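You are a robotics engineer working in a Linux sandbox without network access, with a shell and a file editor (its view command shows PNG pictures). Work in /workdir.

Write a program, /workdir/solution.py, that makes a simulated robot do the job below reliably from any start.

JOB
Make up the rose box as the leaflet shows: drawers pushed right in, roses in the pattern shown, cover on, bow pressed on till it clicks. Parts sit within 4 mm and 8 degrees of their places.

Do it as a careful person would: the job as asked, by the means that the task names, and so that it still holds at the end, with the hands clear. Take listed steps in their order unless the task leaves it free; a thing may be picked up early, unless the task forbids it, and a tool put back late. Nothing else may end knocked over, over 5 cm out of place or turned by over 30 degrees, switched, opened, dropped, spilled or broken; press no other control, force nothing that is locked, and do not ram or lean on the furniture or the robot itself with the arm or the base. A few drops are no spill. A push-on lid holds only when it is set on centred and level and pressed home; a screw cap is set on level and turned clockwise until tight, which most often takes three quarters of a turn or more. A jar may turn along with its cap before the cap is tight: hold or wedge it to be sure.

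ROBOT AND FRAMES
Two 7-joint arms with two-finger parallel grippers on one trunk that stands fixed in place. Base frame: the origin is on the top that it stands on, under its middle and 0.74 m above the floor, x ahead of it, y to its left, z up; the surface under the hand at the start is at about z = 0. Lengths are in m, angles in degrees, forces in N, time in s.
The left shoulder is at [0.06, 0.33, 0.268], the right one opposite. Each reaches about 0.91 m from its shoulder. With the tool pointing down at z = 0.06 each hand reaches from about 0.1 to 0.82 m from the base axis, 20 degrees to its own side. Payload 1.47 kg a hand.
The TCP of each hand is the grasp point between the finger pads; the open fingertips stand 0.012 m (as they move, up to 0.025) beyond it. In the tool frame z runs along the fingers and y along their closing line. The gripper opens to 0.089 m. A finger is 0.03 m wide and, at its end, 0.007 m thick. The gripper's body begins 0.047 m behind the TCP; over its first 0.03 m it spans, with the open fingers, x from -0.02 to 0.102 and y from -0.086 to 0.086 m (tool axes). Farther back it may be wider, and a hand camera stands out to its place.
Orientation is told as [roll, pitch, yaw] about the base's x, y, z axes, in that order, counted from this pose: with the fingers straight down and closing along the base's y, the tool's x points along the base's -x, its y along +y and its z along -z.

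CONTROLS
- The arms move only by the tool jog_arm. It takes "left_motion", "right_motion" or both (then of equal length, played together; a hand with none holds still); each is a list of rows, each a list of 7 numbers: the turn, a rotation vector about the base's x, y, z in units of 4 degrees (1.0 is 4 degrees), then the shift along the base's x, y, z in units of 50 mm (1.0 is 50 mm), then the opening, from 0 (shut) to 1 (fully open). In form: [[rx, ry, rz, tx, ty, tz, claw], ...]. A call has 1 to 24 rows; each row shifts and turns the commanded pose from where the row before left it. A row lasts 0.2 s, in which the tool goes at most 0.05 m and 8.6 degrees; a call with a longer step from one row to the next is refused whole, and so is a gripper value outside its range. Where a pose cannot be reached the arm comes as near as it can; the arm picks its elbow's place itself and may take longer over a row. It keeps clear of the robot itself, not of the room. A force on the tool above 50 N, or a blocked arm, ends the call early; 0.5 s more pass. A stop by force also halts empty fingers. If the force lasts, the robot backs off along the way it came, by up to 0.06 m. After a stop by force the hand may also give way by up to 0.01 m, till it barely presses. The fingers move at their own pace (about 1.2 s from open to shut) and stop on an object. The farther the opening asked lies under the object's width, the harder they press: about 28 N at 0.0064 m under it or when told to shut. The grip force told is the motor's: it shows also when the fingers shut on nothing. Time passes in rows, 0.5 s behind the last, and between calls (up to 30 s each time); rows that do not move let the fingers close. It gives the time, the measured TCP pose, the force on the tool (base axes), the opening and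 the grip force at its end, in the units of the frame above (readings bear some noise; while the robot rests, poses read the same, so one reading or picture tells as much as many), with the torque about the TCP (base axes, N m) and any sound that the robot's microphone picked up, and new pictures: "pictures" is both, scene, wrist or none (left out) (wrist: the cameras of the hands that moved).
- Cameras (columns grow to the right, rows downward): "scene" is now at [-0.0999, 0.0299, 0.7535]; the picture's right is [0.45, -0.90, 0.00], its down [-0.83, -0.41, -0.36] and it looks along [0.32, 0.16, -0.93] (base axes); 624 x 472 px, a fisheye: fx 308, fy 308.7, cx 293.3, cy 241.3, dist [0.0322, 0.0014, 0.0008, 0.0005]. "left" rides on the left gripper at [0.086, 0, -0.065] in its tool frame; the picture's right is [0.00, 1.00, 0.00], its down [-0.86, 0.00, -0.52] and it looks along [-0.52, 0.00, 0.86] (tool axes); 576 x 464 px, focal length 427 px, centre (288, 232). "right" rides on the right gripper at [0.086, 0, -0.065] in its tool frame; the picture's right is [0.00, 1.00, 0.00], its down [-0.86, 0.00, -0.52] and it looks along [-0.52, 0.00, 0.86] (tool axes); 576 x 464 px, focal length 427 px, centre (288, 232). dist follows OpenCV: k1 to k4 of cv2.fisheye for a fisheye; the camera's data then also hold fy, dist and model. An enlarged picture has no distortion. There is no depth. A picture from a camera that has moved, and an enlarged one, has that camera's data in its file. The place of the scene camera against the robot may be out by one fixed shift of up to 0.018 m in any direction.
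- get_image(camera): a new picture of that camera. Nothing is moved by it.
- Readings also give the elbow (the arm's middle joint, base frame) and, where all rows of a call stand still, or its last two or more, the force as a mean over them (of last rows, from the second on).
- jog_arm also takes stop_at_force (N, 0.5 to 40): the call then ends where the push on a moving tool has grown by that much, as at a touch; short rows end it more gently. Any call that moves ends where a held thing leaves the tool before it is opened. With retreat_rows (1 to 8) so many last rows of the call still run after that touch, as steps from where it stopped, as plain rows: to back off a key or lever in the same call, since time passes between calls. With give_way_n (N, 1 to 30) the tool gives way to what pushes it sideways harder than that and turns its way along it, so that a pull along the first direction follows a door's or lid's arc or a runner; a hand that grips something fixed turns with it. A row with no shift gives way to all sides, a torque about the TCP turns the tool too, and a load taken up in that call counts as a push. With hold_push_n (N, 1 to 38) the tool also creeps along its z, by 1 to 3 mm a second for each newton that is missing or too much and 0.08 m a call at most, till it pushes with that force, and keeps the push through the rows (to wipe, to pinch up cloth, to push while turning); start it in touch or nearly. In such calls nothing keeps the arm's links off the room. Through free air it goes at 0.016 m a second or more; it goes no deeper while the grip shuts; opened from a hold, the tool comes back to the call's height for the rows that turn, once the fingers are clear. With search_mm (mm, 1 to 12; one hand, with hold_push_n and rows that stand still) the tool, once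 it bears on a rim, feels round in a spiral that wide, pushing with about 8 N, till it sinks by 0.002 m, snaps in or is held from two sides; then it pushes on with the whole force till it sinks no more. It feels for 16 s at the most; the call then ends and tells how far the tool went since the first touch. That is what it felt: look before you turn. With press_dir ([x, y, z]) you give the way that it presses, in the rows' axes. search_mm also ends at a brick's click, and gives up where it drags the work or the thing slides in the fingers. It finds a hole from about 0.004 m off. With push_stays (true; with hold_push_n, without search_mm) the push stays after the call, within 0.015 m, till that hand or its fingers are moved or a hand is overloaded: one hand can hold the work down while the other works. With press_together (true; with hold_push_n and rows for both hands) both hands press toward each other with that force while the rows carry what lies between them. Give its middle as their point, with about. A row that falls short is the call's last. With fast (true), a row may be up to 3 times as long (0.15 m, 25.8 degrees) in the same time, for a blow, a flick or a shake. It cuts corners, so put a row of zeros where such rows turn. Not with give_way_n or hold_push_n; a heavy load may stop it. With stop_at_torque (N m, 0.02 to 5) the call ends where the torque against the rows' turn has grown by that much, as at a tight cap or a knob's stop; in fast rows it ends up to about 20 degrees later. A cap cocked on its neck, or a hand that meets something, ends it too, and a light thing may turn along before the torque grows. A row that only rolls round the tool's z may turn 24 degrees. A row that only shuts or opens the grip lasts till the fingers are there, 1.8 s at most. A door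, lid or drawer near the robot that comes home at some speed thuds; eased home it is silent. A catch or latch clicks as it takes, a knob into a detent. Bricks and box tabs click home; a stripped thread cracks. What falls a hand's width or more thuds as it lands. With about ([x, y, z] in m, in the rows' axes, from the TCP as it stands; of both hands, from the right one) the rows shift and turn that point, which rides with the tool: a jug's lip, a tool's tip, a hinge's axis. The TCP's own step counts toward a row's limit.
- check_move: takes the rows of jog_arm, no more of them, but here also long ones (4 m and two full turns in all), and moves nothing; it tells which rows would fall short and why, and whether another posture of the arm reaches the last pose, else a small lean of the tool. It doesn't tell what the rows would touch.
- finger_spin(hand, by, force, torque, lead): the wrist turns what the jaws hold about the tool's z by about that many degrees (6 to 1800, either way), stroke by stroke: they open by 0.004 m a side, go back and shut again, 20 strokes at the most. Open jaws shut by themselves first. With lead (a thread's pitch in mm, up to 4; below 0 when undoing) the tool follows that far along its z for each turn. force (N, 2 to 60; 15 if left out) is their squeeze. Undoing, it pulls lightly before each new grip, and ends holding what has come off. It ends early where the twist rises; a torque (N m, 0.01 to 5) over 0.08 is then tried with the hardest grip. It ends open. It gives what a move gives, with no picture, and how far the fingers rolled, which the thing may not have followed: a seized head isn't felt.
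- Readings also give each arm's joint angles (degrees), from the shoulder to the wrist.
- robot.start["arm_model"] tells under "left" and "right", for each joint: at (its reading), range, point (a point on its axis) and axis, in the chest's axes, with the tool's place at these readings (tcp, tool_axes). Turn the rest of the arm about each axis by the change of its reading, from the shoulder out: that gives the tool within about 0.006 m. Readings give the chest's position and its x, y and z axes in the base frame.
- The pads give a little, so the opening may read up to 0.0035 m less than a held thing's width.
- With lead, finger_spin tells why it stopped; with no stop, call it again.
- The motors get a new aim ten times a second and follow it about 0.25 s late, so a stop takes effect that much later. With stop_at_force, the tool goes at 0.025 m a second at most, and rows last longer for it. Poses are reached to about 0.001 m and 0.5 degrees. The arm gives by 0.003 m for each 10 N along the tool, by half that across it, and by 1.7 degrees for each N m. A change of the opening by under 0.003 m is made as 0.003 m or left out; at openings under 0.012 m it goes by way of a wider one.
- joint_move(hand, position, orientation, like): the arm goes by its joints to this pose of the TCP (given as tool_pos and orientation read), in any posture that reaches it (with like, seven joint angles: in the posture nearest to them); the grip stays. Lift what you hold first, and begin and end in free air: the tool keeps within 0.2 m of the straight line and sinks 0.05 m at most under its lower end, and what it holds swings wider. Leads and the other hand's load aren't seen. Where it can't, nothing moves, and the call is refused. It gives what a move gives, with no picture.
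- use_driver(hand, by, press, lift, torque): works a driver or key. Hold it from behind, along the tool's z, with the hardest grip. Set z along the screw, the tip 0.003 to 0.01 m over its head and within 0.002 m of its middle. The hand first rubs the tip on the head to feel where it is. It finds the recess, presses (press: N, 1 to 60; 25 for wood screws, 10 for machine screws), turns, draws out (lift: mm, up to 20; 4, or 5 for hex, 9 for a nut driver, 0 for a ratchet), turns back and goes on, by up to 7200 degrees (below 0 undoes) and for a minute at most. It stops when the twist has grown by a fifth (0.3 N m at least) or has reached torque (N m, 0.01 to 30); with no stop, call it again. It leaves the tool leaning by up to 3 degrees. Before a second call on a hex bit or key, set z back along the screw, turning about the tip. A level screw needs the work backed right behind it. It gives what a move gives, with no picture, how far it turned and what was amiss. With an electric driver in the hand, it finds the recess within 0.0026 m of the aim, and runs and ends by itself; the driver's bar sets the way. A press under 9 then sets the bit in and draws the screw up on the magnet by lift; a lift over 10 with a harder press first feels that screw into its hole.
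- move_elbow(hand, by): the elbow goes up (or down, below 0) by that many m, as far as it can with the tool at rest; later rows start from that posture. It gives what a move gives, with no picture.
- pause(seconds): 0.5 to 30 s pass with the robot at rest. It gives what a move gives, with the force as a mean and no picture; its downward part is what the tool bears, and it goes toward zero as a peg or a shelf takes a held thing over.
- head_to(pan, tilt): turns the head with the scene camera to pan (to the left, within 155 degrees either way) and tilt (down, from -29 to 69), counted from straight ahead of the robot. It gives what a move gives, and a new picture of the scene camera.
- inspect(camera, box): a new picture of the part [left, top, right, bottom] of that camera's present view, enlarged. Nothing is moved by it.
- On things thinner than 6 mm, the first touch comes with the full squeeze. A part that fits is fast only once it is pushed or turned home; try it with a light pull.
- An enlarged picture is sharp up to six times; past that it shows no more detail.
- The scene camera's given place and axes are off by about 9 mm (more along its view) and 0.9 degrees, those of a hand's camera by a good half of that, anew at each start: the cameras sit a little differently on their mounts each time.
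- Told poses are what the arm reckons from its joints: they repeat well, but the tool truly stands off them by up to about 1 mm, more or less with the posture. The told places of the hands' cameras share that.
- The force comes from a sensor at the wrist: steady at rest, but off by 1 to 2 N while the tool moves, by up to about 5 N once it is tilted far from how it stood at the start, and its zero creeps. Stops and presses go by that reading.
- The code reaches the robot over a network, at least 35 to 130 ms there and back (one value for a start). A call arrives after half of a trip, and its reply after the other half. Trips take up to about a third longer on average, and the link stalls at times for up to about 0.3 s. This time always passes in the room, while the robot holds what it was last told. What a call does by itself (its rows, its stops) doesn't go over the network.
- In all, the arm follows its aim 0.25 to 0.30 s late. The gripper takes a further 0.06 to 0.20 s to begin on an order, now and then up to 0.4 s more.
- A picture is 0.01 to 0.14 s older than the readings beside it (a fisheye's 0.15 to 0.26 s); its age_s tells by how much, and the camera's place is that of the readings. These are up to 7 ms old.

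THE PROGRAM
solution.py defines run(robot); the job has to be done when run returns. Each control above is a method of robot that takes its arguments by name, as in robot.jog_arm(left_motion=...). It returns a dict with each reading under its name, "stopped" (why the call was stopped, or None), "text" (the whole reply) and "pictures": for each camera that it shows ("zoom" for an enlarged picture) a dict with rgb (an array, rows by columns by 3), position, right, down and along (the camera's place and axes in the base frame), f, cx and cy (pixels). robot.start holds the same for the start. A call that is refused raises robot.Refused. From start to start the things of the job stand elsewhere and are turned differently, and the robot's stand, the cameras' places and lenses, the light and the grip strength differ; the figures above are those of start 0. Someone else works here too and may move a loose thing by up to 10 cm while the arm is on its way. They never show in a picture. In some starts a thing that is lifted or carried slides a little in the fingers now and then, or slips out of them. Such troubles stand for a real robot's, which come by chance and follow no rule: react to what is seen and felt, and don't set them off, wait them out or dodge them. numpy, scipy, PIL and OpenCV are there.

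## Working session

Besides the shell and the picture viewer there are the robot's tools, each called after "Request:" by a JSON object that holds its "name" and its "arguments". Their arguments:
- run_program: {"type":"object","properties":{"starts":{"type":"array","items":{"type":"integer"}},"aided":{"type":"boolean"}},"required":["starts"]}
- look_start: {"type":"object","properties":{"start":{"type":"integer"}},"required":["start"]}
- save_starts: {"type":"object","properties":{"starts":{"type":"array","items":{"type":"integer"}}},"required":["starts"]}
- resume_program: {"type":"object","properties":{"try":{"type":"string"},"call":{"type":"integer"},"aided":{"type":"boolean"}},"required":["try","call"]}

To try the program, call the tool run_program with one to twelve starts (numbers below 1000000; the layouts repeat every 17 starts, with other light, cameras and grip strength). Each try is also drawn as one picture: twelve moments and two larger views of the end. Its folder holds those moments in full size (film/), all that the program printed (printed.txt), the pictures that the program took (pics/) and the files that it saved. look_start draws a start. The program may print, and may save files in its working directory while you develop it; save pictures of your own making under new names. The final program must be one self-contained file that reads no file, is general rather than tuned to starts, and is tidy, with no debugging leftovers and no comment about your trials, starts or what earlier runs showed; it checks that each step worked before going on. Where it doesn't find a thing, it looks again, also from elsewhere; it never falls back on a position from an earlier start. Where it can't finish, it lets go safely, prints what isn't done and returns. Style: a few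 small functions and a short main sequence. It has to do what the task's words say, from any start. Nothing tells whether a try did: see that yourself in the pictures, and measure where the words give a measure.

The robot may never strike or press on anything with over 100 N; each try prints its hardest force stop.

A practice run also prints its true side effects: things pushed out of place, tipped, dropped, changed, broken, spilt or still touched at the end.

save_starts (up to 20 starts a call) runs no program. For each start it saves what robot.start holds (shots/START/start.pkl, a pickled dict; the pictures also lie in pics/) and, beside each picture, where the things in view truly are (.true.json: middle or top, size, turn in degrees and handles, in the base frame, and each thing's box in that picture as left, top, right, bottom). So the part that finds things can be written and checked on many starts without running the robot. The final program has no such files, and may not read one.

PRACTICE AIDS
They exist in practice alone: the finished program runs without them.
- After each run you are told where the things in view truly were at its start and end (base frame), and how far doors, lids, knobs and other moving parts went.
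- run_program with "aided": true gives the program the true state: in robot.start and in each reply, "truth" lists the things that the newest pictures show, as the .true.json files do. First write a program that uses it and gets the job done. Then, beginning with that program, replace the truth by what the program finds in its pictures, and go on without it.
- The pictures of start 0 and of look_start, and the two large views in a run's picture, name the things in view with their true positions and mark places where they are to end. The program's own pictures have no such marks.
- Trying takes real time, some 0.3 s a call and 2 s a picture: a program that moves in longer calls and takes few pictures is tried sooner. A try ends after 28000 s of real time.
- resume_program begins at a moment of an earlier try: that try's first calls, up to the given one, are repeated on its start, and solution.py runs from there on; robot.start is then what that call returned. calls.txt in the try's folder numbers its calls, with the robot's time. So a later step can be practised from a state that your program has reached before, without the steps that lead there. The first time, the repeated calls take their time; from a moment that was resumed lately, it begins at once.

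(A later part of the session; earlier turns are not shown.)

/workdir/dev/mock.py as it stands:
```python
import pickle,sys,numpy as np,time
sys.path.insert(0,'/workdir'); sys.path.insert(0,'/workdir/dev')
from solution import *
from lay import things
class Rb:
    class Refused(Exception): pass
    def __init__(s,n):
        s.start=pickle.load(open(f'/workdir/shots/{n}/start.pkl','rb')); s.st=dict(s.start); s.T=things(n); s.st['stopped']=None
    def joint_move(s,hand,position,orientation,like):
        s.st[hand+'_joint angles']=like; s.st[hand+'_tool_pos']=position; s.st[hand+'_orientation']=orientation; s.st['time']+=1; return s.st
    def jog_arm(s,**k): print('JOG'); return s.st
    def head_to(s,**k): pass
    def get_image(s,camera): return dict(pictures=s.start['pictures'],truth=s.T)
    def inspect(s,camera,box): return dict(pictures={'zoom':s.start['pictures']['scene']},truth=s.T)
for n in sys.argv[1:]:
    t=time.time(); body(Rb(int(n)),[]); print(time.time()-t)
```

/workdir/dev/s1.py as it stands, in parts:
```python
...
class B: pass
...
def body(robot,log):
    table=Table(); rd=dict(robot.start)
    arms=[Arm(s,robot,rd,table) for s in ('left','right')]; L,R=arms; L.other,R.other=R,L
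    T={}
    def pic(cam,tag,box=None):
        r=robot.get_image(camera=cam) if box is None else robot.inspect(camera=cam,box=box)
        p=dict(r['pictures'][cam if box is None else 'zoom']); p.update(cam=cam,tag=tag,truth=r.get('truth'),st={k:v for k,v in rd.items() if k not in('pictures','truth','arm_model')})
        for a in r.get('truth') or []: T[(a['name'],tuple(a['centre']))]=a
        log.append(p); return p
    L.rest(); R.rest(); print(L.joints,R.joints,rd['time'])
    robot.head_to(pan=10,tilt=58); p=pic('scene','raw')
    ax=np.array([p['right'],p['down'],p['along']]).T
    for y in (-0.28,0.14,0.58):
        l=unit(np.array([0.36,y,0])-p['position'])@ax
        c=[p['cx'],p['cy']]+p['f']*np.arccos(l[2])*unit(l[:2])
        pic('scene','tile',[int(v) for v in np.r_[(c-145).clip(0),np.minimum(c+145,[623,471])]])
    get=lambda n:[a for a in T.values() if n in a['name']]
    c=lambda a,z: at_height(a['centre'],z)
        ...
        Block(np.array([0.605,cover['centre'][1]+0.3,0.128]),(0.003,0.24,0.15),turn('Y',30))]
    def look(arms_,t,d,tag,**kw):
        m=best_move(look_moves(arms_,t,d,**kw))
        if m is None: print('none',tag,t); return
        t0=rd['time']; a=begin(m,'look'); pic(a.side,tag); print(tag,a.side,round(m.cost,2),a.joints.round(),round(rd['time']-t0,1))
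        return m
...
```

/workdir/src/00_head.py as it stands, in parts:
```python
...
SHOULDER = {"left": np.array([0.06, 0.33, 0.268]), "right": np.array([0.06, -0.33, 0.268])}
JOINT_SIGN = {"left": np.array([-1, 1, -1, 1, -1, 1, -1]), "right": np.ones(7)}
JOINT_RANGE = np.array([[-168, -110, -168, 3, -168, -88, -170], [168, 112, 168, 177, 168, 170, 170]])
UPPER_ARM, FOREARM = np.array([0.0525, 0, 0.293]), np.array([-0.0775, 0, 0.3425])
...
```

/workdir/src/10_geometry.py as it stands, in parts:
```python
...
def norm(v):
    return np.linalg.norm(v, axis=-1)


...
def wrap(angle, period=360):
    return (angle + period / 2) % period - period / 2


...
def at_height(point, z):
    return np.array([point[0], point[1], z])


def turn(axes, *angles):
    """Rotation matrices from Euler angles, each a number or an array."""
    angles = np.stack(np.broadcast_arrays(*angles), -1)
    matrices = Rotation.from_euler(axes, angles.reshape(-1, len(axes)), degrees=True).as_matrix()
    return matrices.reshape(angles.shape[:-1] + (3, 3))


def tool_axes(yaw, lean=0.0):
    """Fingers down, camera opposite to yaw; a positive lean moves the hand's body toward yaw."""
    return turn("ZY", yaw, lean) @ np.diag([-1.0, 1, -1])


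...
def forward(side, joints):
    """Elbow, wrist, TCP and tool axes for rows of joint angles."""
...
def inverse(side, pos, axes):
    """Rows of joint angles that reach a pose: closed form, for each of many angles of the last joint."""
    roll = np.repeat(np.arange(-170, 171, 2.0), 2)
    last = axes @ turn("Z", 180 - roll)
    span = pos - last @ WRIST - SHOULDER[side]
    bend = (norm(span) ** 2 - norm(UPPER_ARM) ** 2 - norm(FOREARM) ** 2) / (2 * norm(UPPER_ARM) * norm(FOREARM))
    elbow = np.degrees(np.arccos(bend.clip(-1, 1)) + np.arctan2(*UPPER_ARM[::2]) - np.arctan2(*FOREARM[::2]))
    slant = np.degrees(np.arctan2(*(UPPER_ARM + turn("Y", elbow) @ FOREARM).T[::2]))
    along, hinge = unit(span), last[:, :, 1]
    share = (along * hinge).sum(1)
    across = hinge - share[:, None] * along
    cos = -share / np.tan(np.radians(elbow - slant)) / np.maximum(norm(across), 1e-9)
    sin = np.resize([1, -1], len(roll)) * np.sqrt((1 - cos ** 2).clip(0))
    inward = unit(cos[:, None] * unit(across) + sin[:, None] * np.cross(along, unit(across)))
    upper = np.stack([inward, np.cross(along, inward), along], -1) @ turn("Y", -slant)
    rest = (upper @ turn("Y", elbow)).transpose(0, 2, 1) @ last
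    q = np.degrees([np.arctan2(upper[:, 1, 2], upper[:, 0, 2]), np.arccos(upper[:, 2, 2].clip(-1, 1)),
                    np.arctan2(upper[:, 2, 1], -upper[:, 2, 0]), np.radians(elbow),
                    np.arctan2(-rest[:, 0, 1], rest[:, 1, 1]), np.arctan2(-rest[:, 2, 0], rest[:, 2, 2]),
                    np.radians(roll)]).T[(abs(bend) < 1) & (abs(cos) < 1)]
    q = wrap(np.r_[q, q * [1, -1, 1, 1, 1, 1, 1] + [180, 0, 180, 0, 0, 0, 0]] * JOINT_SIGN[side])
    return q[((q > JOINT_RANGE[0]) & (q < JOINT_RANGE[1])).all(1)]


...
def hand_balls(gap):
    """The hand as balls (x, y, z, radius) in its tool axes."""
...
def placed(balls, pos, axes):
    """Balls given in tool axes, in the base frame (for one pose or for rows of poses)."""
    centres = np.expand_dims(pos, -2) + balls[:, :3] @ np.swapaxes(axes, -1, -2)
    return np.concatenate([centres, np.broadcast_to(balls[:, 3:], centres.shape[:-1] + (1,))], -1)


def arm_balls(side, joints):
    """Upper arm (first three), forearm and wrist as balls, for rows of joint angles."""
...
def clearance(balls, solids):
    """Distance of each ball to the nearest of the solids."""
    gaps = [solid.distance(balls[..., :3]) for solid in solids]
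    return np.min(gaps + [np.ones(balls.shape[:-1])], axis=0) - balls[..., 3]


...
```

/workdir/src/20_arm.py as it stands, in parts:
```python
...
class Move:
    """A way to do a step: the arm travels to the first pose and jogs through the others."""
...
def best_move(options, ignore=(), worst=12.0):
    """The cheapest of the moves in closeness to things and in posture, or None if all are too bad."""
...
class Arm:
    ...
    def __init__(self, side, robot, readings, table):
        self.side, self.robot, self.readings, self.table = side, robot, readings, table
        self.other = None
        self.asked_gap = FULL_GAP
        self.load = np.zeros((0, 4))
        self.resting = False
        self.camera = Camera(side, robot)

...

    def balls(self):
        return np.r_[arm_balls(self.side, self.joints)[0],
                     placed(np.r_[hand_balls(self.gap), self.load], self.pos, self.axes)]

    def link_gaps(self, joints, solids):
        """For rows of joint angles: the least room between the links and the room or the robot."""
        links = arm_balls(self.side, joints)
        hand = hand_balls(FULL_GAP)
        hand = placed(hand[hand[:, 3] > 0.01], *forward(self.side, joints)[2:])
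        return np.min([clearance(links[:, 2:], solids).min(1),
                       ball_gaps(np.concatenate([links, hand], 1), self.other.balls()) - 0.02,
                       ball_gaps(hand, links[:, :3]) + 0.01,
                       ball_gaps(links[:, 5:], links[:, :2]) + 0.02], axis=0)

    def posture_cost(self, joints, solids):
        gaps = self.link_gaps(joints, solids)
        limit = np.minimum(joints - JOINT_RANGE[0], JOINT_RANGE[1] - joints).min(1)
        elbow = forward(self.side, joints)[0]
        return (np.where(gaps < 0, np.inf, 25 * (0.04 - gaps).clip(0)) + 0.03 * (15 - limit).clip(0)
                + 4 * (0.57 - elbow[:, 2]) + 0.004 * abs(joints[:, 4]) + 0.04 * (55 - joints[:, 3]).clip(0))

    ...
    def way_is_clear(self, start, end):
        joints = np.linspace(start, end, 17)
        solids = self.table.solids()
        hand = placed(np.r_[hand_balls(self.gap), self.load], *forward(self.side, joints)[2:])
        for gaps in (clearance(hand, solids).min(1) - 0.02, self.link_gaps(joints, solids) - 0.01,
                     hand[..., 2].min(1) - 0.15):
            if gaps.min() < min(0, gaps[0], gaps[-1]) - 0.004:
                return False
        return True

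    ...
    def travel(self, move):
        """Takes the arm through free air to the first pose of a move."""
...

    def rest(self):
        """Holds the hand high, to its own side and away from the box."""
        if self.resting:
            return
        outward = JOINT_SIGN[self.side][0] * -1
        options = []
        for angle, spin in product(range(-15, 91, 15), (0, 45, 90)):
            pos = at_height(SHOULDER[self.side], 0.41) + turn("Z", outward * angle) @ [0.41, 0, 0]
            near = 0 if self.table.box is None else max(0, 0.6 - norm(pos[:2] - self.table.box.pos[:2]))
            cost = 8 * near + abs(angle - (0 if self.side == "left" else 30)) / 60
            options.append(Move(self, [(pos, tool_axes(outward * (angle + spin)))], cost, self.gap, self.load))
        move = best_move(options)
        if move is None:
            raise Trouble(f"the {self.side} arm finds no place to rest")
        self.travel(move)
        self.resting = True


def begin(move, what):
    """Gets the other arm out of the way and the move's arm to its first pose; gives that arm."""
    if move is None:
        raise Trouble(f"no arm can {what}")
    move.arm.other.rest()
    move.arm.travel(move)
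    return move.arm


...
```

Request:
{"name": "run_program", "arguments": {"starts": [6,8], "aided": true}}

```text
start 6: the program crashed; ended at 70 s after 51 calls; force stops 0; side effects: none; picture: runs/014_start6/film.png
truly, at the start (base frame, m): rose box middle [0.256, -0.053, 0.037], turned -93.0 degrees; soap drawer middle [0.43, -0.129, 0.015], turned -170.0 degrees; soap drawer middle [0.607, -0.296, 0.015], turned 141.0 degrees; soap rose middle [0.529, 0.236, 0.034], turned 149.0 degrees; soap rose middle [0.436, 0.163, 0.038], turned -87.0 degrees; soap rose middle [0.439, 0.105, 0.038], turned -87.0 degrees; soap rose middle [0.482, 0.311, 0.031], turned -17.0 degrees; soap rose middle [0.378, 0.16, 0.038], turned -87.0 degrees; soap rose middle [0.381, 0.103, 0.038], turned -87.0 degrees; soap rose middle [0.308, 0.4, 0.016], turned 3.0 degrees; soap rose middle [0.32, 0.158, 0.038], turned -87.0 degrees; soap rose middle [0.323, 0.1, 0.038], turned -87.0 degrees; soap rose middle [0.117, 0.226, 0.031], turned 178.0 degrees; soap rose middle [0.262, 0.155, 0.038], turned -87.0 degrees; soap rose middle [0.265, 0.097, 0.038], turned -87.0 degrees; clear cover middle [0.291, -0.309, 0.037], turned -1.0 degrees
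truly, at the end (base frame, m): rose box middle [0.256, -0.053, 0.037], turned -93.0 degrees; soap drawer middle [0.43, -0.129, 0.015], turned -170.0 degrees; soap drawer middle [0.607, -0.296, 0.015], turned 141.0 degrees; soap rose middle [0.529, 0.236, 0.034], turned 149.0 degrees; soap rose middle [0.436, 0.163, 0.038], turned -87.0 degrees; soap rose middle [0.439, 0.105, 0.038], turned -87.0 degrees; soap rose middle [0.482, 0.311, 0.031], turned -17.0 degrees; soap rose middle [0.378, 0.16, 0.038], turned -87.0 degrees; soap rose middle [0.381, 0.103, 0.038], turned -87.0 degrees; soap rose middle [0.308, 0.4, 0.016], turned 3.0 degrees; soap rose middle [0.32, 0.158, 0.038], turned -87.0 degrees; soap rose middle [0.323, 0.1, 0.038], turned -87.0 degrees; soap rose middle [0.117, 0.226, 0.031], turned 178.0 degrees; soap rose middle [0.262, 0.155, 0.038], turned -87.0 degrees; soap rose middle [0.265, 0.097, 0.038], turned -87.0 degrees; clear cover middle [0.291, -0.309, 0.037], turned -1.0 degrees
[-35.9 -13.2  30.3  98.7   6.6  92.7 -96.1] [ -24.9  -11.2   -4.8   98.9   -0.5   92.4 -134.2] 7.3
box right 0.24 [ -22.   15.   75.  111.   -2.   92. -154.] 4.7
box right 0.39 [ 50. -21.   9. 143.   4.  58. -64.] 3.5
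side right 0.1 [ 52. -23.  18. 147.  -2.  56. -82.] 1.2
drawer right 0.24 [-28.  -0.  58. 134.   0.  46. -70.] 2.5
drawer right 0.5 [ 142.  -25. -136.  109.  -21.   55.  146.] 5.1
cover right 0.75 [ 147.   61. -152.  157.   20.   86.  128.] 2.6
box left 0.3 [   4.   15.   48.  106.   12.   82. -130.] 7.1
box left 0.25 [ -4.  -3.  68. 123.   3.  58. -28.] 2.9
side left 0.14 [ 13.  -8.  61. 129.  -2.  55. -83.] 1.9
rose left 0.11 [  5.  -6.  20. 136.   3.  50. -96.] 2.6
rose left 0.2 [ 16. -27.  19. 154.  11.  53. -93.] 1.4
tipped left 0.3 [ -3.  -7.  12. 154. -36.   5.  44.] 3.7
tipped left 0.24 [ -1.  10.  11. 120.  -3.  49.  42.] 2.6
rose left 0.1 [ -6.  -2.   8. 132.   1.  50.  31.] 1.4
tipped left 0.29 [-52. -12.  51. 142.  -7.  70. 150.] 3.2
tipped left 0.69 [-34. -39.  23. 164.  18.  54. -86.] 7.3
Traceback (most recent call last):
  File "solution.py", line 422, in run
    try: body(robot,log)
         ~~~~^^^^^^^^^^^
  File "solution.py", line 467, in body
    else: look(arms,c(t,0.06),0.19,'rose',elevations=(59,45,72))
          ~~~~^^^^^^^^^^^^^^^^^^^^^^^^^^^^^^^^^^^^^^^^^^^^^^^^^^
  File "solution.py", line 449, in look
    t0=rd['time']; a=begin(m,'look'); pic(a.side,tag); print(tag,a.side,round(m.cost,2),a.joints.round(),round(rd['time']-t0,1))
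                     ~~~~~^^^^^^^^^^
  File "solution.py", line 403, in begin
    move.arm.travel(move)
    ~~~~~~~~~~~~~~~^^^^^^
  File "solution.py", line 378, in travel
    raise Trouble(f"the {self.side} arm finds no free way")
<run_path>.Trouble: the right arm finds no free way

start 8: the program ran to its end; ended at 65 s after 48 calls; force stops 0; side effects: none; picture: runs/014_start8/film.png
truly, at the start (base frame, m): rose box middle [0.278, 0.307, 0.037], turned 7.0 degrees; soap drawer middle [0.419, 0.111, 0.015], turned 175.0 degrees; soap drawer middle [0.498, 0.081, 0.015], turned -180.0 degrees; soap rose middle [0.493, 0.61, 0.031], turned 123.0 degrees; soap rose middle [0.422, 0.553, 0.038], turned -90.0 degrees; soap rose middle [0.422, 0.318, 0.016], turned 118.0 degrees; soap rose middle [0.364, 0.611, 0.038], turned -90.0 degrees; soap rose middle [0.364, 0.553, 0.038], turned -90.0 degrees; soap rose middle [0.364, 0.495, 0.038], turned -90.0 degrees; soap rose middle [0.281, 0.713, 0.031], turned 172.0 degrees; soap rose middle [0.306, 0.553, 0.038], turned -90.0 degrees; soap rose middle [0.306, 0.495, 0.038], turned -90.0 degrees; soap rose middle [0.248, 0.553, 0.038], turned -90.0 degrees; clear cover middle [0.242, 0.102, 0.037], turned -5.0 degrees; dotted bow middle [0.467, 0.305, 0.015], turned 161.0 degrees; rose tester bottle middle [0.361, -0.046, 0.037], turned -90.0 degrees
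truly, at the end (base frame, m): rose box middle [0.278, 0.307, 0.037], turned 7.0 degrees; soap drawer middle [0.419, 0.111, 0.015], turned 175.0 degrees; soap drawer middle [0.498, 0.081, 0.015], turned -180.0 degrees; soap rose middle [0.493, 0.61, 0.031], turned 123.0 degrees; soap rose middle [0.422, 0.553, 0.038], turned -90.0 degrees; soap rose middle [0.422, 0.318, 0.016], turned 118.0 degrees; soap rose middle [0.364, 0.611, 0.038], turned -90.0 degrees; soap rose middle [0.364, 0.553, 0.038], turned -90.0 degrees; soap rose middle [0.364, 0.495, 0.038], turned -90.0 degrees; soap rose middle [0.281, 0.713, 0.031], turned 172.0 degrees; soap rose middle [0.306, 0.553, 0.038], turned -90.0 degrees; soap rose middle [0.306, 0.495, 0.038], turned -90.0 degrees; soap rose middle [0.134, 0.64, 0.031], turned -32.0 degrees; soap rose middle [0.248, 0.553, 0.038], turned -90.0 degrees; soap rose middle [0.12, 0.491, 0.031], turned -107.0 degrees; clear cover middle [0.242, 0.102, 0.037], turned -5.0 degrees
[-20.1 -11.7  17.1  98.8   3.5  92.5 -93. ] [ -23.1  -11.3   -5.7   98.9   -1.1   92.1 -133.8] 8.7
box right 0.48 [ 37.  19.  34. 107.   1.  30. -24.] 5.6
box right 0.94 [ 77.  38. -11.  68.   7.  74. 157.] 4.6
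side right 0.34 [ 64.  24.   3.  95.   4.  53. 148.] 1.4
drawer right 0.24 [ 54.  22.  -5. 105.   3.  53. 143.] 1.4
drawer right 0.32 [ 42.  28.   0.  95.   0.  57. 132.] 1.2
cover right 0.15 [ 54.  -1.  12. 119.  -5.  66. 128.] 1.8
bow left 0.16 [-15.  -2.  20. 139.   1.  43. -85.] 7.1
box left 0.28 [  16.  -22.  -23.  137.    4.   90. -154.] 2.3
box left 0.49 [ 12. -49.  -1. 161.  -1.  68. -48.] 3.1
side left 0.16 [ 14. -33.   8. 154.  -2.  66. -38.] 1.3
rose left 0.17 [ -3.  -2. -28. 131.  -1.  50. -30.] 2.5
rose left 0.14 [-38. -20.  -2. 149.  -1.  51. -40.] 1.7
rose left 0.22 [-33.  15.   1. 110.  -0.  55. -32.] 2.5
tipped left 0.34 [  93.  -22. -104.  127.    2.   66. -129.] 3.5
tipped left 0.28 [  11.  -14.   -7.  148.   -2.   46. -114.] 3.4
rose left 0.14 [ -25.   -1.  -34.  130.   -1.   51. -118.] 1.8
rose left 0.2 [ -74.  -25.   -1.  153.   -0.   52. -105.] 2.6
rose left 0.72 [-69. -38.   2. 161.  -0.  71.  -7.] 3.1
mast left 0.77 [ 20. -57.   1. 159.  33.  91.  67.] 2.6
wide left 0.38 [-38. -21.   1. 118. -17. 106. 142.] 2.5
```

```bash
cd /workdir && python3 - <<'E'
s=open('src/20_arm.py').read()
s=s.replace("""        self.resting = False
        self.camera""","""        self.home, self.resting = None, False
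        self.camera""")
s=s.replace("""    def balls(self):
        return np.r_[arm_balls(self.side, self.joints)[0],
                     placed(np.r_[hand_balls(self.gap), self.load], self.pos, self.axes)]

    def link_gaps(self, joints, solids):""","""    def balls(self, joints):
        hand = placed(np.r_[hand_balls(self.gap), self.load], *forward(self.side, joints)[2:])
        return np.r_[arm_balls(self.side, joints)[0], hand[0]]

    def link_gaps(self, joints, solids, other_joints):""")
s=s.replace("self.other.balls())","self.other.balls(other_joints))")
s=s.replace("""        gaps = self.link_gaps(joints, solids)
""","""        gaps = self.link_gaps(joints, solids, self.other.home.postures[0] if self.other.home else self.other.joints)
""")
s=s.replace("""        for gaps in (clearance(hand, solids).min(1) - 0.02, self.link_gaps(joints, solids) - 0.01,
                     hand[..., 2].min(1) - 0.15):""","""        for gaps in (clearance(hand, solids).min(1) - 0.02, hand[..., 2].min(1) - 0.15,
                     self.link_gaps(joints, solids, self.other.joints) - 0.01):""")
s=s.replace("""+ 0.004 * abs(joints[:, 4]) +""","""+ 0.004 * abs(joints[:, [2, 4]]).sum(1) +""")
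old=s[s.index("    def rest(self):"):s.index("def begin(")]
new='''    def choose_home(self):
        """Picks a place to rest: high, to the arm's own side and away from the box."""
        outward = -JOINT_SIGN[self.side][0]
        options = []
        for angle, spin in product(range(-15, 91, 15), (45, 90)):
            pos = at_height(SHOULDER[self.side], 0.41) + turn("Z", outward * angle) @ [0.41, 0, 0]
            near = max(0, 0.6 - norm(pos[:2] - self.table.box.pos[:2])) if self.table.box else 0
            cost = 8 * near + abs(angle - (0 if self.side == "left" else 30)) / 60
            options.append(Move(self, [(pos, tool_axes(outward * (angle + spin)))], cost, self.gap, self.load))
        self.home, self.resting = best_move(options) or self.home, False

    def rest(self):
        if not self.resting:
            self.travel(self.home)
            self.resting = True


'''
s=s.replace(old,new)
open('src/20_arm.py','w').write(s)
s=open('src/10_geometry.py').read()
s=s.replace("""    q = wrap(np.r_[""","""    q = wrap(np.r_[""")
open('src/10_geometry.py','w').write(s)
s=open('src/00_head.py').read()
s=s.replace("[[-168, -110, -168, 3, -168, -88, -170], [168, 112, 168, 177, 168, 170, 170]]","[[-160, -110, -110, 3, -160, -88, -170], [160, 112, 110, 177, 160, 170, 170]]")
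open('src/00_head.py','w').write(s)
s=open('dev/s1.py').read()
s=s.replace("L.rest(); R.rest();","L.choose_home(); R.choose_home(); R.rest(); L.rest();")
s=s.replace("    def look(arms_","    L.choose_home(); R.choose_home()\n    def look(arms_")
s=s.replace("print(tag,a.side,round(m.cost,2),a.joints.round(),round(rd['time']-t0,1))","d=abs(m.postures-a.joints).max(1).min(); d>8 and print(tag,a.side,round(m.cost,2),m.postures[0].round(),a.joints.round())")
open('dev/s1.py','w').write(s)
E
cat src/00_head.py src/10_geometry.py src/15_camera.py src/20_arm.py dev/s1.py > solution.py; python3 dev/mock.py 0 1 2 3 4 5 6 7 8 9 10 11 12 13 14 15 16 2>&1 | grep -v '^[ 0-9.e-]*$' | grep -v '^\[' | grep -v '^ ' | head -50
```

```text
none side [0.28  0.317 0.04 ]
```

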